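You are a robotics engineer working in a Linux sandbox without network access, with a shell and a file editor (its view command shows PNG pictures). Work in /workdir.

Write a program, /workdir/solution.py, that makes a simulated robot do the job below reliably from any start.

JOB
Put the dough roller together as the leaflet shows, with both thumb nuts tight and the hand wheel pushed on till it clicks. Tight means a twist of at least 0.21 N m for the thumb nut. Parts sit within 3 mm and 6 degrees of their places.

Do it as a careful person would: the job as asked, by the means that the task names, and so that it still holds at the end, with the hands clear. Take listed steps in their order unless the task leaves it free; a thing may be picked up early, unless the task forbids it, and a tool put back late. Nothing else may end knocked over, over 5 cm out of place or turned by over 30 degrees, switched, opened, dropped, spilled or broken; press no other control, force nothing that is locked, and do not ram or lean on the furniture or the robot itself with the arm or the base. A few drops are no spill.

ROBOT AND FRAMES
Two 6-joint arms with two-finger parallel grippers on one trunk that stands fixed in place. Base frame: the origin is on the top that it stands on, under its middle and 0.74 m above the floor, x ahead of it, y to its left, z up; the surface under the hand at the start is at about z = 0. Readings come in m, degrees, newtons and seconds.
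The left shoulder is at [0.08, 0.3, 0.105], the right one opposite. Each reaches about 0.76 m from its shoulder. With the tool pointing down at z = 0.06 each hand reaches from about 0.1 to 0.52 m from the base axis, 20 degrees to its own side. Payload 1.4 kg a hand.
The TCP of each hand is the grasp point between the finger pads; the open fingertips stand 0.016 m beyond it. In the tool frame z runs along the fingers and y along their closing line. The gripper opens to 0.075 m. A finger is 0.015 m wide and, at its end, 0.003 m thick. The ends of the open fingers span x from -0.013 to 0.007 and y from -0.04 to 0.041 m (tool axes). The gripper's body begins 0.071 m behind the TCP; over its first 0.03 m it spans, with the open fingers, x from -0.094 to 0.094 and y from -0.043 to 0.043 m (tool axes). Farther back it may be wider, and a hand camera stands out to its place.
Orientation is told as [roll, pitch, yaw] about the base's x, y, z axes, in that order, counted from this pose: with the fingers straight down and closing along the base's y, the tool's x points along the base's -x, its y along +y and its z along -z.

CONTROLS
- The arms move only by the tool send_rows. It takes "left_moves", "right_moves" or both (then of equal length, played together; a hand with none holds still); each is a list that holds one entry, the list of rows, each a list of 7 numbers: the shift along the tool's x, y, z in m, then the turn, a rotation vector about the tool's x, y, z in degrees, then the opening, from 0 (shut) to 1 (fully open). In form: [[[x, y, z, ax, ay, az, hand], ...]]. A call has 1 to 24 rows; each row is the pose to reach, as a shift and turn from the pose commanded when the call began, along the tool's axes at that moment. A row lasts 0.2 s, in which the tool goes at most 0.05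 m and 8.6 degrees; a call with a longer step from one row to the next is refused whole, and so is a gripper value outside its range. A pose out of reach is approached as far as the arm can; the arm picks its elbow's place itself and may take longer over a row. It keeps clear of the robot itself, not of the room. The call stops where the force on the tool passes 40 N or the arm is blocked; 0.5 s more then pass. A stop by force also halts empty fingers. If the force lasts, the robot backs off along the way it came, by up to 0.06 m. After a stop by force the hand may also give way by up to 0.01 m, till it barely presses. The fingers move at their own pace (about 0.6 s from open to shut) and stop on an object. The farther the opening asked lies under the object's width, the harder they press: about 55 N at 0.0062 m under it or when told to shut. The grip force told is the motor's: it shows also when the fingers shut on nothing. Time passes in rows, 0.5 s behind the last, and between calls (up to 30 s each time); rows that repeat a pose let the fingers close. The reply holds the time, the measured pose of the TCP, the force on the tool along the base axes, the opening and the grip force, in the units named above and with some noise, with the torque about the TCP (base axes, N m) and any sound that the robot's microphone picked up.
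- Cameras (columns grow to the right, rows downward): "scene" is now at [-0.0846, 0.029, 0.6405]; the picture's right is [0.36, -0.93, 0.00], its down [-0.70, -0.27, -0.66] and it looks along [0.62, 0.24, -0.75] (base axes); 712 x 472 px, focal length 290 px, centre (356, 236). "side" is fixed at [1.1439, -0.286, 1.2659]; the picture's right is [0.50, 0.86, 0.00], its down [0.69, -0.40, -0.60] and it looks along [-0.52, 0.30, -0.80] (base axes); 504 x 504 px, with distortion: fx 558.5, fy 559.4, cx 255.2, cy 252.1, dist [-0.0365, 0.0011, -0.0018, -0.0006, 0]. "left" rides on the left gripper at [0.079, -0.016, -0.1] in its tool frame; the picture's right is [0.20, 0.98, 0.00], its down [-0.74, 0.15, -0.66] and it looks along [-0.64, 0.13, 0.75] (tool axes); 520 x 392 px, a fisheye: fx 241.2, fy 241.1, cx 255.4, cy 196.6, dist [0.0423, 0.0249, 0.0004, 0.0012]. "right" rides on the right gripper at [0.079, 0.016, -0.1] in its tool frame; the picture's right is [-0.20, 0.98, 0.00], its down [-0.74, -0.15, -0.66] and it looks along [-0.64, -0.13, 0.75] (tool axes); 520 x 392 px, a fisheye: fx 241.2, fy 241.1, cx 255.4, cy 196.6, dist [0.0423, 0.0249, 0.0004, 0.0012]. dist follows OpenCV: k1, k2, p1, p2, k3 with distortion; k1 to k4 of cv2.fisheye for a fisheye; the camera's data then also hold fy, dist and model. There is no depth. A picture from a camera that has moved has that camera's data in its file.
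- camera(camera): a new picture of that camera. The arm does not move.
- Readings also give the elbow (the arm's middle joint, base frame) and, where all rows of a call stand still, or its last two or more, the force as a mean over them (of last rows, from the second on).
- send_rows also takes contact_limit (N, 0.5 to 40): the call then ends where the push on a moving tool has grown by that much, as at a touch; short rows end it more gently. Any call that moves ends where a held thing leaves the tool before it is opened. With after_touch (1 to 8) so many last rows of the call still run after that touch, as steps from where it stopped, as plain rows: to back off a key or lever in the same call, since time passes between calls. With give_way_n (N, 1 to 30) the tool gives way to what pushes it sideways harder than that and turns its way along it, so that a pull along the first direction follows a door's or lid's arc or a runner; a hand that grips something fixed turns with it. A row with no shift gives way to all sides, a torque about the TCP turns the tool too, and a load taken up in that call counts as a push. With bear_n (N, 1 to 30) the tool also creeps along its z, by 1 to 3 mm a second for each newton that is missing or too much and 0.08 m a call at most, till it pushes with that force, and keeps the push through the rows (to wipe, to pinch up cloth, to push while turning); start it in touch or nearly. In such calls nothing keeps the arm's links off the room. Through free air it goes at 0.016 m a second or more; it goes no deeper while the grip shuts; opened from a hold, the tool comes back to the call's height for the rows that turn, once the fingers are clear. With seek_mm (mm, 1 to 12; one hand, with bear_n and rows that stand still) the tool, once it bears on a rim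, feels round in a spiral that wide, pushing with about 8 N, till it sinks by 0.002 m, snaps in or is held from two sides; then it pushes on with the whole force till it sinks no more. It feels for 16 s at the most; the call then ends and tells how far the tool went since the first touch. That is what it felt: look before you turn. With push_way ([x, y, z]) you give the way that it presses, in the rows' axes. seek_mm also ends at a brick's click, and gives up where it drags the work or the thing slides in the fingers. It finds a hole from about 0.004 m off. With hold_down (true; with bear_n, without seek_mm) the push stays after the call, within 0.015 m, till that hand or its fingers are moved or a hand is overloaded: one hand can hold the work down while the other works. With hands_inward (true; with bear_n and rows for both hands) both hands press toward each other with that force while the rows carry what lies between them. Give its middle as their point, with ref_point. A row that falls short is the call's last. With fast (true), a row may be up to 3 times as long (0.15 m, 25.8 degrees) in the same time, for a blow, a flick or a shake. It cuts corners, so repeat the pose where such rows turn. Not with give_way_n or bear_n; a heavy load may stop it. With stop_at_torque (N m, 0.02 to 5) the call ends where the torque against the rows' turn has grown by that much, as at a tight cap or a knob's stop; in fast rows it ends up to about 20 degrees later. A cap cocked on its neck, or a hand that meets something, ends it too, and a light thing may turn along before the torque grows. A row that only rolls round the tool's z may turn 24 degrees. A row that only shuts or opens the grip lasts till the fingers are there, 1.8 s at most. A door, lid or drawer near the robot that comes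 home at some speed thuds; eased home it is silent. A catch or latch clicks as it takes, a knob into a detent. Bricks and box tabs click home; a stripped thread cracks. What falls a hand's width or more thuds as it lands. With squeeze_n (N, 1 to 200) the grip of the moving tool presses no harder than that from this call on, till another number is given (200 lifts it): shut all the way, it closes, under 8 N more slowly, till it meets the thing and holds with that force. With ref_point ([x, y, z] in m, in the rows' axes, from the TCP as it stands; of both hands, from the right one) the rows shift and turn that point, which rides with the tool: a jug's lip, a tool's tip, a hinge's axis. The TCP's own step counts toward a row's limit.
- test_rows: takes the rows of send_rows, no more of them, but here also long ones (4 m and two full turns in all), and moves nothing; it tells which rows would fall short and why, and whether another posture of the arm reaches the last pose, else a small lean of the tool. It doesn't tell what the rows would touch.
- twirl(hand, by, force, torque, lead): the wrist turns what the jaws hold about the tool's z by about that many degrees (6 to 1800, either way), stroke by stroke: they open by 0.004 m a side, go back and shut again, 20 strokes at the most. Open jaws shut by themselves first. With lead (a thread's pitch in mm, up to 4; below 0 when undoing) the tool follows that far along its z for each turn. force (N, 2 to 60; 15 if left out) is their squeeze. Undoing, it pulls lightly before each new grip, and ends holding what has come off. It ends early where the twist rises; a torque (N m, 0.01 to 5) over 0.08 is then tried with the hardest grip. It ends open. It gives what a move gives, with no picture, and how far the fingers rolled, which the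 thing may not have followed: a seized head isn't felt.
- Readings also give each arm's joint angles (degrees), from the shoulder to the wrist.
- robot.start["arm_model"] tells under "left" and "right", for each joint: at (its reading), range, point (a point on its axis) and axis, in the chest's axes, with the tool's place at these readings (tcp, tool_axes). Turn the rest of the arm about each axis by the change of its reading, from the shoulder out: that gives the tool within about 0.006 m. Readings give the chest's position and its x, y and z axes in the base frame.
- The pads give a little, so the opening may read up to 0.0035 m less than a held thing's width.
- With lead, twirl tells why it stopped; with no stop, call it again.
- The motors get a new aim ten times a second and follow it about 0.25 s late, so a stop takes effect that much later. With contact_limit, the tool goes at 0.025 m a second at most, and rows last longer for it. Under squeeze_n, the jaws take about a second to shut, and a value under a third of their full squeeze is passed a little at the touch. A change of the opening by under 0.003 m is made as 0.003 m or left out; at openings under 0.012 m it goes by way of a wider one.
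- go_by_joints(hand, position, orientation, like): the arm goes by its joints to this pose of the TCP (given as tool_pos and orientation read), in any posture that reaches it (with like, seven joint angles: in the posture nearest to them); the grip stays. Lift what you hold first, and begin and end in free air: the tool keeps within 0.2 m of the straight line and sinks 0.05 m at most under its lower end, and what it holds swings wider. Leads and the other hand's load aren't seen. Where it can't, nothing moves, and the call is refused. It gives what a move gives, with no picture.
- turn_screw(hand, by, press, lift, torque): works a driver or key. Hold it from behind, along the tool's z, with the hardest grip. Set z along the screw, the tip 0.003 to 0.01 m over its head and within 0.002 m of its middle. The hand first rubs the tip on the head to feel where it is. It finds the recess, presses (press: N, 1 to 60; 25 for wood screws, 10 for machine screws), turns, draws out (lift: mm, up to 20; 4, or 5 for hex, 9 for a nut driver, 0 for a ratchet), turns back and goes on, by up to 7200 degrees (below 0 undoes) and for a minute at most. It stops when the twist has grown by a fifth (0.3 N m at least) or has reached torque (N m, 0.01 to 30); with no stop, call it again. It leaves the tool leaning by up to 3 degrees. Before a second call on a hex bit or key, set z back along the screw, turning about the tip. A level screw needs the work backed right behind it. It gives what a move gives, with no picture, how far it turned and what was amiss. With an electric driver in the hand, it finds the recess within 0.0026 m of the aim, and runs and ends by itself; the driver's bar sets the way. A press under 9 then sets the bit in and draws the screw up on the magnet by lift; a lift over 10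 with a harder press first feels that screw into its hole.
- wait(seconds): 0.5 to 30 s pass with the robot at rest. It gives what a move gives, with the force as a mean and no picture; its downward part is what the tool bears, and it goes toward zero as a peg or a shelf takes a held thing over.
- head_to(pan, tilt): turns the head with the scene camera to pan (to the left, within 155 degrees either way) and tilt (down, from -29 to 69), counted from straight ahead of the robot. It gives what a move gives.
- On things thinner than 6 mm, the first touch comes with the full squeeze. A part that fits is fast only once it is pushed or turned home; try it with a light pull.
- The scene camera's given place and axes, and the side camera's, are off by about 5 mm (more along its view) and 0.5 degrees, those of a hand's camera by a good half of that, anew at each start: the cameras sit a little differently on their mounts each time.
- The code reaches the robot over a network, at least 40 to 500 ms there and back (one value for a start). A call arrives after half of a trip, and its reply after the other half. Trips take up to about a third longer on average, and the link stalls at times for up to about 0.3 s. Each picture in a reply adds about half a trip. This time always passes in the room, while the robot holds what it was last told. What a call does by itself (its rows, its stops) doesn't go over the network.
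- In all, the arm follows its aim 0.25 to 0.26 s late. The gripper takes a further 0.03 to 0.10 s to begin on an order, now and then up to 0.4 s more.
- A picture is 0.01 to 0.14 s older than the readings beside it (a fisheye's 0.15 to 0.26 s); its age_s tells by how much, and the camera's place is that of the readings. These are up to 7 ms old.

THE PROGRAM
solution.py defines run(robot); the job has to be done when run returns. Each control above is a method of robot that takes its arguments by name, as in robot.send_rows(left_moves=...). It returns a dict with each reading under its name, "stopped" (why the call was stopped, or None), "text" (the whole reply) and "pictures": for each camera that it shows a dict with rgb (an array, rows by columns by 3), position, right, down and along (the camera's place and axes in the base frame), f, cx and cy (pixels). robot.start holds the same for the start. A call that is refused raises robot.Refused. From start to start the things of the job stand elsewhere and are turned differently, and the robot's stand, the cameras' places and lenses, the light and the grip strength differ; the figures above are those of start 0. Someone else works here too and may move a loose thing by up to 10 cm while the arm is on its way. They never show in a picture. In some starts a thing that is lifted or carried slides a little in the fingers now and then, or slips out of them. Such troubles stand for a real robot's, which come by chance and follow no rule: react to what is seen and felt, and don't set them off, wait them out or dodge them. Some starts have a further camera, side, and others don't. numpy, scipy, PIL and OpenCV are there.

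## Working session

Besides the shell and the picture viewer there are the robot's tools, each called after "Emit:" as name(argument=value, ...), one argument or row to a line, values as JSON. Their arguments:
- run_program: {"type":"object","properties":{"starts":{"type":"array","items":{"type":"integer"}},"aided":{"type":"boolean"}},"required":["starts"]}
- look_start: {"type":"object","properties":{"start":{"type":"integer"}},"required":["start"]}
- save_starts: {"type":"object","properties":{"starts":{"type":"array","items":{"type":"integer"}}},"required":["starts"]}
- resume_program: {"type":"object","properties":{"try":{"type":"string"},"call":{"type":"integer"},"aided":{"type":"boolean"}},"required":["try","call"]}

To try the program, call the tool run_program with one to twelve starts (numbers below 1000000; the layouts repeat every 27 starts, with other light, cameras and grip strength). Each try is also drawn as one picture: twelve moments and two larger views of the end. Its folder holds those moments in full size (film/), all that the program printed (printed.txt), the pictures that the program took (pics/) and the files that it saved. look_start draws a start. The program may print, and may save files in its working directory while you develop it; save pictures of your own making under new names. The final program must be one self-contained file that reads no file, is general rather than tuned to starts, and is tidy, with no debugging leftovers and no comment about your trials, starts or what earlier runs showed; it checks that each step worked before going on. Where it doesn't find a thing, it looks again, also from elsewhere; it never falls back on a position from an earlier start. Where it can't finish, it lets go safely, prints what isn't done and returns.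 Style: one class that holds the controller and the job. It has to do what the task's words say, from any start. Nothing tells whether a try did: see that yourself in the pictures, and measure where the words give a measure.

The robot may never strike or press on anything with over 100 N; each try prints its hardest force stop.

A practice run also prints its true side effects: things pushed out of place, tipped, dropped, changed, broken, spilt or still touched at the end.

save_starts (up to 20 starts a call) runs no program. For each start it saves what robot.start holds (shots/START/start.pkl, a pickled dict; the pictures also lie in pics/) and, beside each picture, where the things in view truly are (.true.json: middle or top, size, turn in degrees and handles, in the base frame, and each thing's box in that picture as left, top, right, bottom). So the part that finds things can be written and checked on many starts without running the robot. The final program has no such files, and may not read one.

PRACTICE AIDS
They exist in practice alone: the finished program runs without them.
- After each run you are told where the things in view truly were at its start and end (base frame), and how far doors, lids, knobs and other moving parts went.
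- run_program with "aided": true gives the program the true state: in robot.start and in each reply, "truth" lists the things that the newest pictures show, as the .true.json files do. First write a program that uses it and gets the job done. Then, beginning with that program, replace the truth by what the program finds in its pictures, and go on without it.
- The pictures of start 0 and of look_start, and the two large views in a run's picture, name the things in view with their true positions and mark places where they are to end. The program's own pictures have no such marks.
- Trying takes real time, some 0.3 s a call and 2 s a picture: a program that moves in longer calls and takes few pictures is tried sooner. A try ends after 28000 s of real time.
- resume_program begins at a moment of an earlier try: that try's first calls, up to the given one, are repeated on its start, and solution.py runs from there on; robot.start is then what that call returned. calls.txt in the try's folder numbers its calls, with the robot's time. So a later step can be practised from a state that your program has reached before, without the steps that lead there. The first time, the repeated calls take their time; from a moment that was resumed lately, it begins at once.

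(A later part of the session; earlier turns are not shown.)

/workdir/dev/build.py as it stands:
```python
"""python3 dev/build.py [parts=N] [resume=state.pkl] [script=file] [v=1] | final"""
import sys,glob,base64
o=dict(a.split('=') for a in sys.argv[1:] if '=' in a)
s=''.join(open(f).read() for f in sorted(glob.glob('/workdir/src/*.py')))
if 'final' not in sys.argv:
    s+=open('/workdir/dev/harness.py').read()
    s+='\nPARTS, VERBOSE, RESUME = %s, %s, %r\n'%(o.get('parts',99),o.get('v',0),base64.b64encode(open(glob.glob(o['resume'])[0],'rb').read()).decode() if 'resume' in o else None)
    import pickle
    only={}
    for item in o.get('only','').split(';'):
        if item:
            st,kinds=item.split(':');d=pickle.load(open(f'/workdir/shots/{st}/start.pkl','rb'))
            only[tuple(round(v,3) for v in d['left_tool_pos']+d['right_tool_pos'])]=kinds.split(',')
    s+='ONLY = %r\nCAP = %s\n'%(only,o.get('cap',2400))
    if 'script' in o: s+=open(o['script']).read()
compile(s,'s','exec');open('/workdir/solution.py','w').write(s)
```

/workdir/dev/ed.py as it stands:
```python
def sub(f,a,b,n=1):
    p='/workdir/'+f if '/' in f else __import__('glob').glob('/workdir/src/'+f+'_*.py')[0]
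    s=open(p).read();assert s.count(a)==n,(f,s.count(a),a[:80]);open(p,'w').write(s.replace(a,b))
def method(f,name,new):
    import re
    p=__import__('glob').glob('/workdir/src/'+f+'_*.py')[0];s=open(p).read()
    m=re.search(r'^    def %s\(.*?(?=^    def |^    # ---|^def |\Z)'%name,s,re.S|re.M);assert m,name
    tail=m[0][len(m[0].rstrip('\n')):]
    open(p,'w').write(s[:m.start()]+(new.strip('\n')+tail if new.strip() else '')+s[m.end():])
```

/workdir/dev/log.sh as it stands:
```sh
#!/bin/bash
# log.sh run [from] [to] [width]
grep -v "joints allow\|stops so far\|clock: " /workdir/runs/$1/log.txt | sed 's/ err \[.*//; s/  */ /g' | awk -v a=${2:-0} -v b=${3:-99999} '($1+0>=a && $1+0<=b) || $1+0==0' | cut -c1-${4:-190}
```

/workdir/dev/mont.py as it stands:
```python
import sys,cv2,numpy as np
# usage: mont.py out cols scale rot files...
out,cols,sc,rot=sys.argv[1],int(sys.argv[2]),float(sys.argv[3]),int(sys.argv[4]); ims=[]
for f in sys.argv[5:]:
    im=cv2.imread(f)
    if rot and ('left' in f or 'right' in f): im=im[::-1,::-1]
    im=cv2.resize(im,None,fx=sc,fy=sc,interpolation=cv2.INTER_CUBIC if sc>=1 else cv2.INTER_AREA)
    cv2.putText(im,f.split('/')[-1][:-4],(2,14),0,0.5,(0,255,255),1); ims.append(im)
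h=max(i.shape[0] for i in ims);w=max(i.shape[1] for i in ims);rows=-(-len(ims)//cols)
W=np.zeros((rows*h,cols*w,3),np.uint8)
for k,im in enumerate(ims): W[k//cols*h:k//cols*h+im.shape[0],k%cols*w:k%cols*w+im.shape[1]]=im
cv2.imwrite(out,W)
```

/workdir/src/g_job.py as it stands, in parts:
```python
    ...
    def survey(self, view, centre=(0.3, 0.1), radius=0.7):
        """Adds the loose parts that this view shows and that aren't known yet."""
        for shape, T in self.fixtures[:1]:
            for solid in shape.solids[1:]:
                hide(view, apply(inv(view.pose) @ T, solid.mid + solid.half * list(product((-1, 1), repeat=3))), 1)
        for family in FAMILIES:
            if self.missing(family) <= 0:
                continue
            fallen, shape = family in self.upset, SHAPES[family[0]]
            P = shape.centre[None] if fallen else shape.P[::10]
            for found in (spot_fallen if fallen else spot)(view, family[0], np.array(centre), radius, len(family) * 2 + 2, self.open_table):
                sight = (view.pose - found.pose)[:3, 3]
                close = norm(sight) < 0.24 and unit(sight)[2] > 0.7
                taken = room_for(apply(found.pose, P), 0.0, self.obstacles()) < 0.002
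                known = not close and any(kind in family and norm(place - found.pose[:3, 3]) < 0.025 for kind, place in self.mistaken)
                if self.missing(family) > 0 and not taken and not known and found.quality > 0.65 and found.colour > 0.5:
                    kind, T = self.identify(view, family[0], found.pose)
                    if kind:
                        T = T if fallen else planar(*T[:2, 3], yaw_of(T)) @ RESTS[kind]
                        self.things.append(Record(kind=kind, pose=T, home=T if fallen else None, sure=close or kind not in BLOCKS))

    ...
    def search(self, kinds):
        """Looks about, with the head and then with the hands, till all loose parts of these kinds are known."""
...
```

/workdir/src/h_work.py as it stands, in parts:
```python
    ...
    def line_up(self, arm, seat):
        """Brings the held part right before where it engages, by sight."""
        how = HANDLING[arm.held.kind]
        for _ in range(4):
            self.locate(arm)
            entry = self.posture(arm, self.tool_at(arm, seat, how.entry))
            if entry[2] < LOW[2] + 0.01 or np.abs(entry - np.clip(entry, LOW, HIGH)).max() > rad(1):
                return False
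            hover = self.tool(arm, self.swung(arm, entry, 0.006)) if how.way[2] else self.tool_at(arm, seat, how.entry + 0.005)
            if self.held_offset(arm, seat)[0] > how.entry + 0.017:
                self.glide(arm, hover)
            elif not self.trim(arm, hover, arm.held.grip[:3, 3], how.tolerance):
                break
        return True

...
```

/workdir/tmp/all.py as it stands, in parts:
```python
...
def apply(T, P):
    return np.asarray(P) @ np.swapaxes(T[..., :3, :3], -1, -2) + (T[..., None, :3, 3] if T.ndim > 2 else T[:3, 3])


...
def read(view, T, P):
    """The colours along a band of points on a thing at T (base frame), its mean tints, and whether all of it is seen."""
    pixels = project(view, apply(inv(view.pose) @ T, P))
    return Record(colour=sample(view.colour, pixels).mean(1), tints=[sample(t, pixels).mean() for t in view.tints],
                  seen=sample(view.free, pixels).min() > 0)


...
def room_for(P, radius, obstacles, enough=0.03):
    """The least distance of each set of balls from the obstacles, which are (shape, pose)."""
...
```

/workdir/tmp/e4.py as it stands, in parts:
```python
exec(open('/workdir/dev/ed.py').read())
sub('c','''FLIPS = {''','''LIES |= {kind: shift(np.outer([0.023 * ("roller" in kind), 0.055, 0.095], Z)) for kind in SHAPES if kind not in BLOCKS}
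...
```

```bash
cd /workdir && cat > tmp/e1.py <<'E'
exec(open('dev/ed.py').read())
sub('g','''            P = shape.centre[None] if fallen else shape.P[::10]
''','''            core = shape.centre + (0.35 if fallen else 1) * (shape.P[::10] - shape.centre)
''')
sub('g','room_for(apply(found.pose, P), 0.0,','room_for(apply(found.pose, core), 0.0,')
sub('h','''        for _ in range(4):
            if not self.snapped:''','''        for _ in range(6):
            if not self.snapped:''')
E
python3 tmp/e1.py && python3 dev/build.py cap=3400
```

```text
(no output)
```

Emit:
run_program(
  starts=[60,63,64,65,69,70,71,72,74,75,76,77],
)

```text
start 60: the program ran to its end; ended at 1904 s after 770 calls; force stops 0; side effects: none; picture: runs/033_start60/film.png
truly, at the start (base frame, m): 
truly, at the end (base frame, m): bronze bush middle [0.426, 0.011, 0.06], turned 85.0 degrees; bronze bush middle [0.445, 0.241, 0.127], turned -95.0 degrees; gap block middle [0.426, 0.011, 0.094], turned -95.0 degrees; bronze bush middle [0.445, 0.241, 0.06], turned -95.0 degrees; bronze bush middle [0.426, 0.011, 0.127], turned -94.0 degrees; gap block middle [0.445, 0.241, 0.094], turned -95.0 degrees; long roller middle [0.435, 0.122, 0.069], turned -5.0 degrees; short roller middle [0.436, 0.132, 0.116], turned -5.0 degrees; top bridge middle [0.436, 0.125, 0.149], turned -95.0 degrees; feed board middle [0.504, 0.12, 0.084], turned -95.0 degrees; feed board middle [0.367, 0.131, 0.084], turned 85.0 degrees; thumb nut middle [0.473, 0.238, 0.155], turned 0.0 degrees; thumb nut middle [0.454, 0.009, 0.155], turned 40.0 degrees; hand wheel middle [0.423, -0.031, 0.069], turned -5.0 degrees; roller rest middle [0.354, 0.389, 0.011], turned -99.0 degrees
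 468 tighten 0.57
 639 tighten 0.51
 746 PUSH wheel [   0. -156.   70.]
 764 TEXT send_rows heard: snap

start 63: the program ran to its end; ended at 2400 s after 997 calls; force stops 0; side effects: none; picture: runs/033_start63/film.png
truly, at the start (base frame, m): 
truly, at the end (base frame, m): bronze bush middle [0.419, 0.06, 0.06], turned 95.0 degrees; bronze bush middle [0.4, 0.29, 0.127], turned 95.0 degrees; gap block middle [0.419, 0.06, 0.094], turned -85.0 degrees; bronze bush middle [0.4, 0.29, 0.06], turned -85.0 degrees; bronze bush middle [0.419, 0.06, 0.127], turned -85.0 degrees; gap block middle [0.4, 0.29, 0.094], turned -85.0 degrees; long roller middle [0.41, 0.171, 0.069], turned 5.0 degrees; short roller middle [0.409, 0.178, 0.116], turned 5.0 degrees; top bridge middle [0.41, 0.175, 0.149], turned -85.0 degrees; feed board middle [0.527, 0.185, 0.01], turned -85.0 degrees; feed board middle [0.342, 0.17, 0.084], turned -85.0 degrees; thumb nut middle [0.428, 0.292, 0.155], turned -58.0 degrees; thumb nut middle [0.447, 0.063, 0.155], turned 77.0 degrees; hand wheel middle [0.423, 0.018, 0.069], turned 5.0 degrees; roller rest middle [0.299, 0.464, 0.011], turned -67.0 degrees
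 265 HUNT cap [239.7  180.83  -0.22]
 675 tighten 0.52
 869 tighten 0.53
 880 STOPPED send_rows stopped in row 13 (left hand): the held thing left the tool; the commanded pose is now the measured one
 882 LOST plate w 0.0 at [488.13 210.35 127.31]
 913 STOPPED send_rows stopped in row 6 (left hand): the held thing left the tool; the commanded pose is now the measured one
 915 LOST plate w 0.0 at [242.77 176.31  67.53]
 916 HUNT plate [242.86 175.7   49.16]
 974 PUSH wheel [   0. -156.   70.]
 991 TEXT send_rows heard: snap

start 64: the program ran to its end; ended at 2370 s after 1107 calls; force stops 0; side effects: none; picture: runs/033_start64/film.png
truly, at the start (base frame, m): 
truly, at the end (base frame, m): bronze bush middle [0.42, 0.03, 0.06], turned -87.0 degrees; bronze bush middle [0.407, 0.261, 0.127], turned -87.0 degrees; gap block middle [0.408, 0.261, 0.094], turned -87.0 degrees; bronze bush middle [0.408, 0.261, 0.06], turned 93.0 degrees; bronze bush middle [0.42, 0.031, 0.127], turned -87.0 degrees; gap block middle [0.42, 0.03, 0.094], turned 93.0 degrees; long roller middle [0.414, 0.141, 0.069], turned 3.0 degrees; short roller middle [0.413, 0.152, 0.116], turned 3.0 degrees; top bridge middle [0.415, 0.146, 0.149], turned -87.0 degrees; feed board middle [0.482, 0.149, 0.084], turned -87.0 degrees; feed board middle [0.345, 0.142, 0.084], turned 93.0 degrees; thumb nut middle [0.436, 0.261, 0.155], turned -87.0 degrees; thumb nut middle [0.448, 0.032, 0.155], turned 113.0 degrees; hand wheel middle [0.422, -0.012, 0.069], turned 3.0 degrees; roller rest middle [0.375, 0.4, 0.011], turned -78.0 degrees
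  25 HUNT bearing [174.27  56.58  -0.43]
  65 HUNT bearing [612.95  39.75  20.  ]
 725 tighten 0.53
 916 tighten -0.07
 949 tighten 0.52
1087 PUSH wheel [   0. -156.   70.]
1101 TEXT send_rows heard: snap

start 65: the program ran to its end; ended at 1777 s after 820 calls; force stops 0; side effects: none; picture: runs/033_start65/film.png
truly, at the start (base frame, m): 
truly, at the end (base frame, m): bronze bush middle [0.339, 0.366, 0.06], turned 101.0 degrees; bronze bush middle [0.34, 0.366, 0.127], turned 101.0 degrees; gap block middle [0.384, 0.14, 0.094], turned -79.0 degrees; bronze bush middle [0.384, 0.14, 0.06], turned 101.0 degrees; bronze bush middle [0.384, 0.14, 0.127], turned -79.0 degrees; gap block middle [0.34, 0.367, 0.094], turned 101.0 degrees; long roller middle [0.362, 0.249, 0.069], turned 11.0 degrees; short roller middle [0.361, 0.259, 0.116], turned 11.0 degrees; top bridge middle [0.362, 0.253, 0.149], turned 101.0 degrees; feed board middle [0.428, 0.266, 0.084], turned -79.0 degrees; feed board middle [0.295, 0.24, 0.084], turned 101.0 degrees; thumb nut middle [0.367, 0.371, 0.155], turned -106.0 degrees; thumb nut middle [0.412, 0.146, 0.155], turned 32.0 degrees; hand wheel middle [0.392, 0.098, 0.069], turned 11.0 degrees; roller rest middle [0.244, 0.486, 0.011], turned -76.0 degrees; dough roller leaflet middle [0.538, 0.502, 0.133], turned -74.0 degrees
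 441 tighten 0.48
 627 tighten 0.59
 795 PUSH wheel [   0. -156.   70.]
 814 TEXT send_rows heard: snap

start 69: the program ran to its end; ended at 1729 s after 777 calls; force stops 0; side effects: none; picture: runs/033_start69/film.png
truly, at the start (base frame, m): 
truly, at the end (base frame, m): bronze bush middle [0.452, 0.319, 0.06], turned -94.0 degrees; bronze bush middle [0.452, 0.319, 0.127], turned -94.0 degrees; gap block middle [0.437, 0.089, 0.094], turned -94.0 degrees; bronze bush middle [0.436, 0.089, 0.06], turned -94.0 degrees; bronze bush middle [0.437, 0.089, 0.127], turned -94.0 degrees; gap block middle [0.452, 0.319, 0.094], turned 86.0 degrees; long roller middle [0.444, 0.2, 0.069], turned -4.0 degrees; short roller middle [0.445, 0.21, 0.116], turned -4.0 degrees; top bridge middle [0.443, 0.203, 0.149], turned -94.0 degrees; feed board middle [0.512, 0.199, 0.084], turned -94.0 degrees; feed board middle [0.376, 0.208, 0.084], turned 86.0 degrees; thumb nut middle [0.464, 0.087, 0.155], turned 126.0 degrees; thumb nut middle [0.48, 0.316, 0.155], turned -106.0 degrees; hand wheel middle [0.434, 0.046, 0.069], turned -4.0 degrees; roller rest middle [0.399, 0.478, 0.011], turned -91.0 degrees
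 114 HUNT block [204.69 230.35   0.  ]
 465 tighten 0.55
 644 tighten 0.49
 754 PUSH wheel [   0. -156.   70.]
 770 TEXT send_rows heard: snap

start 70: the program ran to its end; ended at 2064 s after 874 calls; force stops 0; side effects: none; picture: runs/033_start70/film.png
truly, at the start (base frame, m): 
truly, at the end (base frame, m): bronze bush middle [0.441, 0.225, 0.06], turned 84.0 degrees; bronze bush middle [0.442, 0.225, 0.127], turned -96.0 degrees; gap block middle [0.416, -0.004, 0.094], turned -96.0 degrees; bronze bush middle [0.415, -0.004, 0.06], turned -97.0 degrees; bronze bush middle [0.415, -0.004, 0.127], turned -96.0 degrees; gap block middle [0.442, 0.225, 0.094], turned -96.0 degrees; long roller middle [0.428, 0.106, 0.069], turned -6.0 degrees; short roller middle [0.43, 0.117, 0.116], turned -6.0 degrees; top bridge middle [0.429, 0.111, 0.149], turned 84.0 degrees; feed board middle [0.497, 0.102, 0.084], turned -96.0 degrees; feed board middle [0.361, 0.118, 0.084], turned -97.0 degrees; thumb nut middle [0.469, 0.221, 0.155], turned -141.0 degrees; thumb nut middle [0.443, -0.007, 0.155], turned -85.0 degrees; hand wheel middle [0.411, -0.046, 0.069], turned -6.0 degrees; roller rest middle [0.362, 0.403, 0.011], turned -99.0 degrees
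 492 STOPPED send_rows stopped in row 22 (left hand): the held thing left the tool; the commanded pose is now the measured one
 521 tighten 0.57
 719 tighten -0.07
 757 tighten 0.53
 848 PUSH wheel [   0. -156.   70.]
 868 TEXT send_rows heard: snap

start 71: the program ran to its end; ended at 1794 s after 801 calls; force stops 0; side effects: none; picture: runs/033_start71/film.png
truly, at the start (base frame, m): 
truly, at the end (base frame, m): bronze bush middle [0.436, 0.182, 0.06], turned 81.0 degrees; bronze bush middle [0.435, 0.183, 0.127], turned -99.0 degrees; gap block middle [0.435, 0.182, 0.094], turned -99.0 degrees; bronze bush middle [0.401, -0.046, 0.06], turned 82.0 degrees; bronze bush middle [0.4, -0.045, 0.127], turned -98.0 degrees; gap block middle [0.401, -0.046, 0.094], turned -99.0 degrees; long roller middle [0.418, 0.064, 0.069], turned -9.0 degrees; short roller middle [0.419, 0.075, 0.116], turned -9.0 degrees; top bridge middle [0.418, 0.067, 0.149], turned 81.0 degrees; feed board middle [0.485, 0.057, 0.084], turned -99.0 degrees; feed board middle [0.351, 0.078, 0.084], turned 81.0 degrees; thumb nut middle [0.463, 0.178, 0.155], turned 8.0 degrees; thumb nut middle [0.428, -0.05, 0.155], turned 84.0 degrees; hand wheel middle [0.395, -0.088, 0.069], turned -9.0 degrees; roller rest middle [0.363, 0.327, 0.011], turned -94.0 degrees
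 451 tighten 0.57
 621 tighten -0.04999999999999999
 681 tighten 0.57
 781 PUSH wheel [   0. -156.   70.]
 795 TEXT send_rows heard: snap

start 72: the program ran to its end; ended at 1797 s after 752 calls; force stops 0; side effects: none; picture: runs/033_start72/film.png
truly, at the start (base frame, m): 
truly, at the end (base frame, m): bronze bush middle [0.426, 0.026, 0.06], turned 89.0 degrees; bronze bush middle [0.432, 0.257, 0.127], turned -91.0 degrees; gap block middle [0.426, 0.027, 0.094], turned 89.0 degrees; bronze bush middle [0.432, 0.257, 0.06], turned 89.0 degrees; bronze bush middle [0.426, 0.027, 0.127], turned -91.0 degrees; gap block middle [0.431, 0.257, 0.094], turned 89.0 degrees; long roller middle [0.429, 0.138, 0.069], turned -1.0 degrees; short roller middle [0.428, 0.148, 0.116], turned -1.0 degrees; top bridge middle [0.429, 0.141, 0.149], turned 88.0 degrees; feed board middle [0.498, 0.14, 0.084], turned -91.0 degrees; feed board middle [0.361, 0.143, 0.084], turned 89.0 degrees; thumb nut middle [0.455, 0.026, 0.155], turned 149.0 degrees; thumb nut middle [0.46, 0.256, 0.155], turned -43.0 degrees; hand wheel middle [0.426, -0.016, 0.069], turned -1.0 degrees; roller rest middle [0.371, 0.433, 0.011], turned -78.0 degrees
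 197 HUNT cap [ 325.73 -167.69    0.33]
 445 tighten 0.49
 631 tighten 0.56
 728 PUSH wheel [   0. -156.   70.]
 746 TEXT send_rows heard: snap

start 74: the program ran to its end; ended at 1729 s after 802 calls; force stops 0; side effects: none; picture: runs/033_start74/film.png
truly, at the start (base frame, m): 
truly, at the end (base frame, m): bronze bush middle [0.45, 0.189, 0.06], turned -102.0 degrees; bronze bush middle [0.45, 0.189, 0.127], turned -102.0 degrees; gap block middle [0.403, -0.037, 0.094], turned -102.0 degrees; bronze bush middle [0.402, -0.037, 0.06], turned -102.0 degrees; bronze bush middle [0.402, -0.036, 0.127], turned -102.0 degrees; gap block middle [0.45, 0.189, 0.094], turned -102.0 degrees; long roller middle [0.425, 0.072, 0.069], turned -12.0 degrees; short roller middle [0.427, 0.082, 0.116], turned -12.0 degrees; top bridge middle [0.427, 0.075, 0.149], turned -102.0 degrees; feed board middle [0.36, 0.09, 0.084], turned 78.0 degrees; feed board middle [0.492, 0.062, 0.084], turned 78.0 degrees; thumb nut middle [0.478, 0.182, 0.155], turned 136.0 degrees; thumb nut middle [0.429, -0.042, 0.155], turned -112.0 degrees; hand wheel middle [0.394, -0.078, 0.069], turned -12.0 degrees; wheel rest middle [0.4, -0.262, 0.014], turned -125.0 degrees; roller rest middle [0.422, 0.36, 0.011], turned -96.0 degrees
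 467 tighten 0.54
 609 STOPPED send_rows stopped in row 23 (right hand): the held thing left the tool; the commanded pose is now the measured one
 635 tighten 0.59
 781 PUSH wheel [   0. -156.   70.]
 796 TEXT send_rows heard: snap

start 75: the program ran to its end; ended at 2125 s after 834 calls; force stops 0; side effects: none; picture: runs/033_start75/film.png
truly, at the start (base frame, m): 
truly, at the end (base frame, m): bronze bush middle [0.418, 0.27, 0.06], turned -89.0 degrees; bronze bush middle [0.418, 0.27, 0.127], turned -89.0 degrees; gap block middle [0.42, 0.039, 0.094], turned 90.0 degrees; bronze bush middle [0.42, 0.04, 0.06], turned 90.0 degrees; bronze bush middle [0.42, 0.039, 0.127], turned -88.0 degrees; gap block middle [0.418, 0.27, 0.094], turned 91.0 degrees; long roller middle [0.419, 0.15, 0.069], turned 1.0 degrees; short roller middle [0.419, 0.161, 0.116], turned 1.0 degrees; top bridge middle [0.419, 0.154, 0.149], turned 91.0 degrees; feed board middle [0.487, 0.156, 0.084], turned -89.0 degrees; feed board middle [0.351, 0.153, 0.084], turned -89.0 degrees; thumb nut middle [0.446, 0.269, 0.155], turned 33.0 degrees; thumb nut middle [0.449, 0.04, 0.155], turned 65.0 degrees; hand wheel middle [0.421, -0.003, 0.069], turned 1.0 degrees; roller rest middle [0.311, 0.415, 0.011], turned -82.0 degrees
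  17 HUNT bearing [244.23 189.51   0.  ]
 404 STOPPED send_rows stopped in row 22 (left hand): the held thing left the tool; the commanded pose is now the measured one
 421 tighten 0.55
 637 tighten 0.55
 812 PUSH wheel [   0. -156.   70.]
 828 TEXT send_rows heard: snap

start 76: the program ran to its end; ended at 2055 s after 899 calls; force stops 0; side effects: none; picture: runs/033_start76/film.png
truly, at the start (base frame, m): 
truly, at the end (base frame, m): bronze bush middle [0.394, 0.242, 0.127], turned -92.0 degrees; gap block middle [0.387, 0.011, 0.094], turned -92.0 degrees; bronze bush middle [0.387, 0.011, 0.06], turned 88.0 degrees; bronze bush middle [0.387, 0.011, 0.127], turned 88.0 degrees; gap block middle [0.395, 0.242, 0.094], turned 88.0 degrees; long roller middle [0.39, 0.122, 0.069], turned -2.0 degrees; short roller middle [0.391, 0.132, 0.116], turned -2.0 degrees; top bridge middle [0.391, 0.126, 0.149], turned -92.0 degrees; feed board middle [0.458, 0.124, 0.084], turned -92.0 degrees; feed board middle [0.322, 0.128, 0.084], turned 88.0 degrees; thumb nut middle [0.415, 0.01, 0.155], turned 146.0 degrees; thumb nut middle [0.423, 0.24, 0.155], turned -30.0 degrees; hand wheel middle [0.386, -0.031, 0.069], turned -2.0 degrees; roller rest middle [0.275, 0.449, 0.011], turned -81.0 degrees
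 196 HUNT cap [ 338.14 -175.61   -0.14]
 239 STOPPED send_rows stopped in row 6 (right hand): the held thing left the tool; the commanded pose is now the measured one
 241 LOST cap w 0.0 at [ 250.27 -204.97   77.59]
 242 HUNT cap [ 253.49 -205.09   49.97]
 492 tighten 0.6
 679 tighten 0.57
 877 PUSH wheel [   0. -156.   70.]
 893 TEXT send_rows heard: snap

start 77: the program ran to its end; ended at 2056 s after 908 calls; force stops 0; side effects: none; picture: runs/033_start77/film.png
truly, at the start (base frame, m): 
truly, at the end (base frame, m): bronze bush middle [0.397, 0.093, 0.06], turned 85.0 degrees; bronze bush middle [0.415, 0.323, 0.127], turned 86.0 degrees; gap block middle [0.415, 0.323, 0.094], turned -94.0 degrees; bronze bush middle [0.414, 0.323, 0.06], turned 86.0 degrees; bronze bush middle [0.397, 0.092, 0.127], turned -94.0 degrees; gap block middle [0.397, 0.092, 0.094], turned 85.0 degrees; long roller middle [0.405, 0.204, 0.069], turned -4.0 degrees; short roller middle [0.407, 0.214, 0.116], turned -4.0 degrees; top bridge middle [0.405, 0.207, 0.149], turned 86.0 degrees; feed board middle [0.473, 0.202, 0.084], turned 86.0 degrees; feed board middle [0.338, 0.212, 0.084], turned -94.0 degrees; thumb nut middle [0.442, 0.32, 0.155], turned -25.0 degrees; thumb nut middle [0.425, 0.091, 0.155], turned 163.0 degrees; hand wheel middle [0.394, 0.05, 0.069], turned -4.0 degrees; roller rest middle [0.378, 0.476, 0.011], turned -91.0 degrees
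 202 STOPPED send_rows stopped in row 7 (left hand): the held thing left the tool; the commanded pose is now the measured one
 202 TEXT send_rows heard: thud
 204 LOST cap w 0.0 at [257.98 -75.58 226.42]
 205 HUNT cap [265.46 -84.1  201.44]
 267 STOPPED send_rows stopped in row 7 (left hand): the held thing left the tool; the commanded pose is now the measured one
 269 LOST bridge w 0.0 at [439.08 699.79  90.36]
 270 HUNT bridge [394.35 705.89  66.02]
 449 STOPPED send_rows stopped in row 19 (left hand): the held thing left the tool; the commanded pose is now the measured one
 471 tighten 0.53
 651 tighten 0.49
 666 STOPPED send_rows stopped in row 6 (right hand): the held thing left the tool; the commanded pose is now the measured one
 668 LOST plate w 0.0 at [ 524.07 -147.63   76.54]
 669 HUNT plate [ 545.16 -148.18   58.31]
 885 PUSH wheel [   0. -156.   70.]
 902 TEXT send_rows heard: snap
```

```bash
cd /workdir; dev/log.sh 033_start63 870 935 | cut -c1-220; ls runs/033_start63/o08[7-9]* runs/033_start63/o09[0-2]*
```

```text
 0 sight left frame q 0.86 n 1319 [-0.02 0.17 -0.18 0.01 0. 0. ]
 872 ===== plate [67.9 0. 77.8] clock 2074.9 real 3935
 872 chose merit -2.5 reach -0.3 in 1.1 s
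 872 pick left plate at [365.05 -22.4 0. ] yaw -85 merit -2.53 z [ 0. 0.42 -0.91] up [0. 0. 1.] stop None
 872 route left 2 to [-53. 27. 85. 55. 20. -56.]
 874 sight left plate q 0.88 n 268 [ 1.91 3.06 -0.09 -0.04 -0.16 0.17]
 874 confirm True plate True [366.95 -19.34 -0.09] up [0. 0. 1.]
 875 trim False [ 1.25 -0.88 0.95 -0.13 -0.23 0.16] -> [ 1.25 -0.88 0.95 -0.13 -0.23 0.16]
 876 trim False [ 1.29 -1.65 -1.76 -0.56 -0.57 0.06] -> [ 1.29 -1.65 -1.76 -0.56 -0.57 0.06]
 878 picked True F [ 2. -3. -1.] w 53.5
 878 put_in
 878 route left 3 to [ -9. 34. 60. 81. -25. 75.]
 880 STOPPED send_rows stopped in row 13 (left hand): the held thing left the tool; the commanded pose is now the measured one
 882 LOST plate w 0.0 at [488.13 210.35 127.31]
 884 sight left built q 0.73 n 695 [-0. 0. 0. -0. -0. 0.]
 884 inspect plate q [0.4 0.19 0.18] n 110 None
 884 look_at plate [490.36 185.77 106.92]
 884 route left 1 to [ 4. 29. 71. 53. -41. -59.]
 886 sight left built q 0.75 n 907 [ 0. 0. -0. -0. 0. 0.]
 886 inspect plate q [0.53 0.49 0.5 ] n 168 [-1.69 0.08 -3.16 0.92 -1.34 0.03]
 886 check True
 886 ===== plate [-67.9 0. 77.8] clock 2111.1 real 3998
 886 chose merit -2.4 reach -0.4 in 1.3 s
 886 pick right plate at [626.59 -80.7 0. ] yaw -71 merit -2.43 z [ 0. 0.5 -0.87] up [0. 0. 1.] stop (array([0.24, 0.18]), array([0., 0., 1.]))
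 886 route left 1 to [100. 20. 62. 80. 0. 0.]
 887 route right 2 to [22. 54. 40. 52. -0. 2.]
 890 sight right plate q 0.77 n 213 [ 1.38 3.32 -0.95 -0.2 0.19 0.24]
 890 confirm True plate True [627.97 -77.38 -0.95] up [ 0. -0. 1.]
 891 trim False [ 1.02 0.84 -1.87 -0.06 -0.02 0.04] -> [ 1.02 0.84 -1.87 -0.06 -0.02 0.04]
 894 trim True [ 3.46 1.16 -1.34 0.29 -0.74 -0.01] -> [-0.26 -0.2 -4.07 0.12 0.26 0.09]
 896 picked True F [4. 2. 1.] w 53.5
 896 put_down
 896 route right 3 to [ 68. 31. 84. 34. 12. -20.]
 899 held q 0.72 n 195 [-2.68 -0.58 1.25 -0.06 -0.13 -0.57]
 901 let_go
 904 chose merit -0.5 reach -0.0 in 0.9 s
 904 pick left plate at [239.65 185.77 0. ] yaw 0 merit -0.48 z [ 0. 0. -1.] up [0. 0. 1.] stop None
 904 route right 2 to [-100. 20. 62. 80. 0. 0.]
 906 route left 2 to [-42. -6. 124. 62. -1. 47.]
 909 sight left plate q 0.93 n 290 [ 2.45 -11.1 -0.37 -0.42 0.14 0.16]
 909 confirm True plate True [242.11 174.67 -0.37] up [-0. -0.01 1. ]
 910 trim False [-1.35 -0.8 3.46 -0.13 -0.29 -0.27] -> [-1.35 -0.8 3.46 -0.13 -0.29 -0.27]
 911 trim False [-0.5 -1.36 0.62 -0.23 -0.29 -0.17] -> [-0.5 -1.36 0.62 -0.23 -0.29 -0.17]
 913 STOPPED send_rows stopped in row 6 (left hand): the held thing left the tool; the commanded pose is now the measured one
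 915 LOST plate w 0.0 at [242.77 176.31 67.53]
 916 HUNT plate [242.86 175.7 49.16]
 916 look_at plate [242.86 175.7 0. ]
 916 route left 2 to [100. 20. 62. 80. 0. 0.]
 918 route right 2 to [60. 32. 76. 44. 2. 90.]
 921 known wheel(468,-180) plate(248,170)
 921 chose merit -1.3 reach -0.0 in 0.8 s
 921 pick left plate at [248.01 170.22 2.53] yaw 2 merit -1.33 z [ 0. 0. -1.] up [-0.03 0.01 1. ] stop None
 921 route right 2 to [-100. 20. 62. 80. 0. 0.]
 923 route left 2 to [ -20. -14. 131. 66. -0. -113.]
 926 sight left plate q 0.96 n 241 [ 0.03 1.48 -1.08 -0.1 -0.11 -0.01]
 926 confirm True plate True [248.04 171.7 1.45] up [-0.03 0.01 1. ]
 927 trim False [-0.5 0.86 2.17 0.1 -0.69 -0.13] -> [-0.5 0.86 2.17 0.1 -0.69 -0.13]
 930 trim True [ 3.76 1.08 -0.64 -0.09 -0.99 0.26] -> [ 0.31 0.87 -0.38 -0.41 -0.2 -0.04]
 932 picked True F [-3. 1. -2.] w 53.5
 932 put_in
 932 route left 3 to [-34. 15. 88. 76. 1. 51.]
 935 held q 0.96 n 212 [ 0.5 0.4 -0.18 0.65 0.37 0.32]
 935 sight left built q 0.84 n 365 [-0. 0. -0. 0. 0. 0.]
runs/033_start63/o0874.jpg
runs/033_start63/o0884.jpg
runs/033_start63/o0886.jpg
runs/033_start63/o0890.jpg
runs/033_start63/o0899.jpg
runs/033_start63/o0909.jpg
runs/033_start63/o0926.jpg
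```

```bash
cd /workdir && python3 dev/mont.py tmp/m.png 2 0.9 0 runs/033_start63/o0884.jpg runs/033_start63/o0886.jpg; sed -n '/^def fit/,/^def spot(/p' src/d_vision.py; grep -h "inspect" runs/03[123]_start*/log.txt | python3 -c "
import sys,re,collections
import numpy as np
d=collections.defaultdict(list)
for l in sys.stdin:
    m=re.search(r'inspect (.*?) q \[(.*?)\]',l)
    if m: d[m[1]].append(max(map(float,m[2].split())))
for k,v in d.items(): print(k,len(v),np.sort(v)[:14].round(2),np.median(v))
"
```

```text
def fit(view, shape, T, spread, others=(), prior=None, wide=False):
    prior = T if prior is None else prior
    for reaches in [(14, 10, 7)] * wide + [(4, 3, 3), (2, 2, 1.5)]:
        found = align(view, edges_in(view, shape, T, others), T, prior, spread, reaches, shape.slack)
        T = found.pose
    return found


def agreement(view, shape, poses, depth):
    """For each pose (camera frame), how well the colours change across the shape's outline."""
    eyes = inv(poses)[:, :3, 3] - shape.centre
    _, first, group = np.unique(np.round(np.column_stack([4 * unit(eyes), 2 * np.log2(norm(eyes, axis=1))])),
                                axis=0, return_index=True, return_inverse=True)
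    marks = np.float32([outline(shape, eye + shape.centre) for eye in eyes[first]])[group]
    poses, stack, score, usable = np.float32(poses), view.tints.reshape(6, -1), 0, True
    height, width = view.free.shape
    for way in (-1, 1):
        pixels = project(view, apply(poses, marks[..., :3] + way * depth * marks[..., 3:6]))
        cell = np.int32(np.clip(pixels[..., 1] + 0.5, 0, height - 1)) * width + np.int32(np.clip(pixels[..., 0] + 0.5, 0, width - 1))
        score, usable = score - way * stack[marks[..., 6].astype(int), cell], usable & (view.free.ravel()[cell] > 0)
    return (score * usable).sum(1) / np.maximum(usable.sum(1), 0.6 * usable.shape[1])


def climb(view, shape, poses, spread, rounds=5, count=300):
    """A random search round these poses (camera frame), narrowing as it goes. Gives the best and its score."""
    random, root = np.random.default_rng(0), np.linalg.cholesky(spread + 1e-14 * np.eye(6))
    pixel = norm(apply(poses[0], shape.centre)) / view.focal[0]
    reach = np.sqrt(np.diag(spread)[:3].max() + np.diag(spread)[3:].max() * shape.extent.max() ** 2 / 2)
    for k in range(rounds):
        steps = random.normal(size=(count, 6)) @ root.T * 0.55 ** k
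        poses = np.concatenate([poses, poses[np.arange(count) % len(poses)] @ pose(rot(steps[:, 3:]), steps[:, :3])])
        score = agreement(view, shape, poses, float(np.clip(reach * 0.55 ** k / 2, 1.5 * pixel, 0.008)))
        poses = poses[np.argsort(-score)[:8]]
    return poses[0], score.max()


def seek(view, shape, expected, spread, others=()):
    """Fits a shape that is about where it is expected, from the more starting points the worse it fits.

    An unlikely pose loses some of its quality."""
    random, root, best = np.random.default_rng(0), np.linalg.cholesky(spread), Record(quality=-1)
    for k in range(11):
        if k == 1:
            start = climb(view, shape, expected[None], 4 * spread)[0]
        else:
            start = expected if k < 3 else best.pose @ twist(1.5 * root @ random.normal(size=6))
        found = fit(view, shape, start, spread, others, expected, wide=k > 1)
        d = gap(np.eye(4), inv(expected) @ found.pose)
        found.quality -= 0.2 - 8 / (40 + d @ np.linalg.solve(spread, d))
        best = max(best, found, key=lambda f: f.quality)
        if best.quality > 0.8 - 0.015 * k:
            break
    return best


def variance(*sigma):
    """A pose's covariance from its spread: three lengths in mm, three angles in degrees."""
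    return np.diag(np.r_[np.array(sigma[:3]) / 1e3, rad(sigma[3:])] ** 2)


def spot(view, kind, centre, radius, count, allowed=None, side=0):
bearing 72 [0.69 0.74 0.79 0.79 0.79 0.8  0.81 0.81 0.83 0.83 0.84 0.85 0.85 0.86] 0.92
drive roller 34 [0.83 0.85 0.88 0.88 0.89 0.89 0.89 0.9  0.9  0.9  0.9  0.9  0.9  0.9 ] 0.91
block 68 [0.59 0.65 0.66 0.67 0.67 0.67 0.71 0.71 0.73 0.73 0.74 0.74 0.74 0.75] 0.83
upper roller 37 [0.7  0.71 0.72 0.73 0.74 0.74 0.75 0.76 0.76 0.77 0.8  0.82 0.82 0.82] 0.86
cap 67 [0.7  0.71 0.72 0.75 0.75 0.77 0.79 0.79 0.79 0.8  0.8  0.81 0.81 0.81] 0.84
bridge 43 [0.6  0.61 0.62 0.63 0.65 0.65 0.66 0.66 0.66 0.68 0.68 0.69 0.69 0.7 ] 0.79
nut 1330 [0.51 0.56 0.62 0.64 0.64 0.64 0.64 0.65 0.65 0.65 0.65 0.65 0.65 0.65] 0.8
plate 69 [0.09 0.4  0.53 0.64 0.66 0.68 0.69 0.71 0.72 0.75 0.76 0.76 0.77 0.79] 0.85
wheel 34 [0.44 0.62 0.62 0.67 0.69 0.69 0.7  0.73 0.73 0.75 0.76 0.76 0.78 0.78] 0.8
```

View /workdir/tmp/m.png

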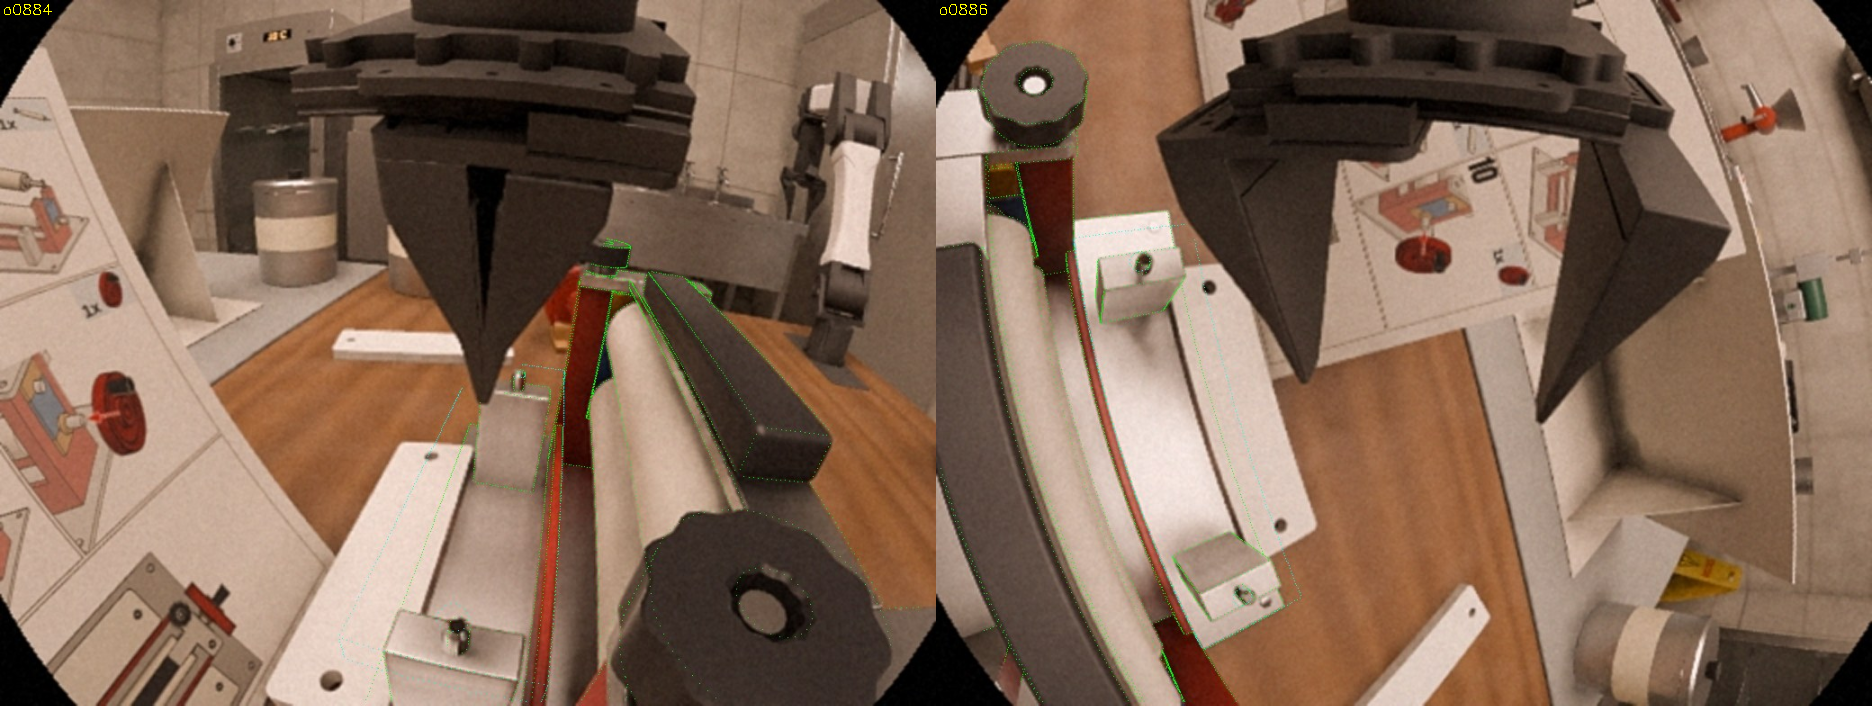

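```bash
cd /workdir && grep "LOST" runs/02[7-9]_start*/log.txt runs/03*_start*/log.txt | sed 's/runs\///; s/\/log.txt://' | cut -c1-110; dev/log.sh 033_start77 262 300 | grep -v "trim\|route" | cut -c1-200
```

```text
027_start2  25     LOST bearing w 0.0 at [309.9  365.5  190.15]
027_start25  29     LOST bearing w 0.0 at [419.88 234.48 186.88]
027_start4 125     LOST block w 0.0 at [ 389.97 -347.74   35.75]
027_start7 773     LOST plate w 0.0 at [370.58 107.47 121.29]
031_start30 129           LOST drive roller w 50.3 at [200.1  355.62 212.15]
031_start32  98           LOST drive roller w 52.0 at [177.48 406.09 209.44]
031_start32 163         LOST block w 0.0 at [ 403.54 -215.05   81.87]
031_start32 293         LOST block w 0.0 at [161.44 136.29  91.79]
031_start39  80           LOST drive roller w 50.7 at [189.98 402.68 215.58]
031_start39  97           LOST drive roller w 50.1 at [180.21 387.1  217.05]
032_start56  31         LOST bearing w 0.0 at [208.14 -82.04  67.45]
032_start56 628           LOST cap w 0.0 at [ 358.09 -218.17  110.11]
032_start57 126         LOST block w 0.0 at [174.95  46.22  87.86]
033_start63 882           LOST plate w 0.0 at [488.13 210.35 127.31]
033_start63 915         LOST plate w 0.0 at [242.77 176.31  67.53]
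033_start76 241         LOST cap w 0.0 at [ 250.27 -204.97   77.59]
033_start77 204           LOST cap w 0.0 at [257.98 -75.58 226.42]
033_start77 269         LOST bridge w 0.0 at [439.08 699.79  90.36]
033_start77 668         LOST plate w 0.0 at [ 524.07 -147.63   76.54]
 0 sight left frame q 0.77 n 1386 [ 0.24 -0.32 -0.14 -0.04 -0.03 0.04]
 262 sight left bridge q 0.59 n 289 [ 5.79 0.18 -0.15 0.22 -0.14 -1.49]
 262 confirm True bridge True [387.56 699.85 -0.15] up [ 0. -0. 1.]
 267 STOPPED send_rows stopped in row 7 (left hand): the held thing left the tool; the commanded pose is now the measured one
 269 LOST bridge w 0.0 at [439.08 699.79 90.36]
 270 HUNT bridge [394.35 705.89 66.02]
 270 look_at bridge [394.35 705.89 0. ]
 272 look_at bridge [394.35 705.89 0. ]
 275 look_at bridge [394.35 705.89 0. ]
 278 known wheel(450,-16) plate(546,-149) plate(162,204) nut(151,-117) nut(404,-294) bridg(380,699)
 278 chose merit -6.0 reach -0.1 in 0.4 s
 278 pick left bridge at [380.21 699.64 2.9 ] yaw 85 merit -5.98 z [-0. -0.42 -0.91] up [ 0.01 -0. 1. ] stop None
 280 sight left bridge q 0.79 n 619 [-0.98 0.54 -0.03 0.4 -0. -0.15]
 280 confirm True bridge True [379.23 700.18 2.87] up [ 0.01 -0. 1. ]
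 284 picked True F [ 2. 4. -3.] w 21.7
 284 put_in
 286 held q 0.72 n 332 [ 0.48 0.18 0.34 0.37 -0.25 0.14]
 286 sight left built q 0.81 n 815 [-0. -0. -0. 0. 0. 0.]
 288 held q 0.75 n 340 [ 0.1 0.14 0.08 -0.08 -0.3 -0.21]
 288 sight left built q 0.81 n 790 [ 0. -0. 0. 0. 0. -0.]
 292 held q 0.77 n 336 [-1.54 0.06 0.34 -0. 1.86 -0.13]
 292 sight left built q 0.81 n 777 [-0. -0. 0. 0. -0. -0.]
 296 held q 0.77 n 337 [-0.05 0.01 0.07 -0.01 0.03 -0.01]
 296 sight left built q 0.81 n 781 [ 0. 0. -0. -0. -0. 0.]
 297 let_down from [-0.86 0.21 29.71 -0.05 -1.83 0.04]
 299 held q 0.76 n 333 [ 0.08 0.02 -0.23 -0.01 0.04 -0.01]
 299 sight left built q 0.83 n 838 [-0. 0. -0. 0. 0. -0.]
 299 wiggle from [ 1.69 -3.95 20.07 -1.73 0.46 -0.13] F [-3. -1. -2.] w 21.7
```

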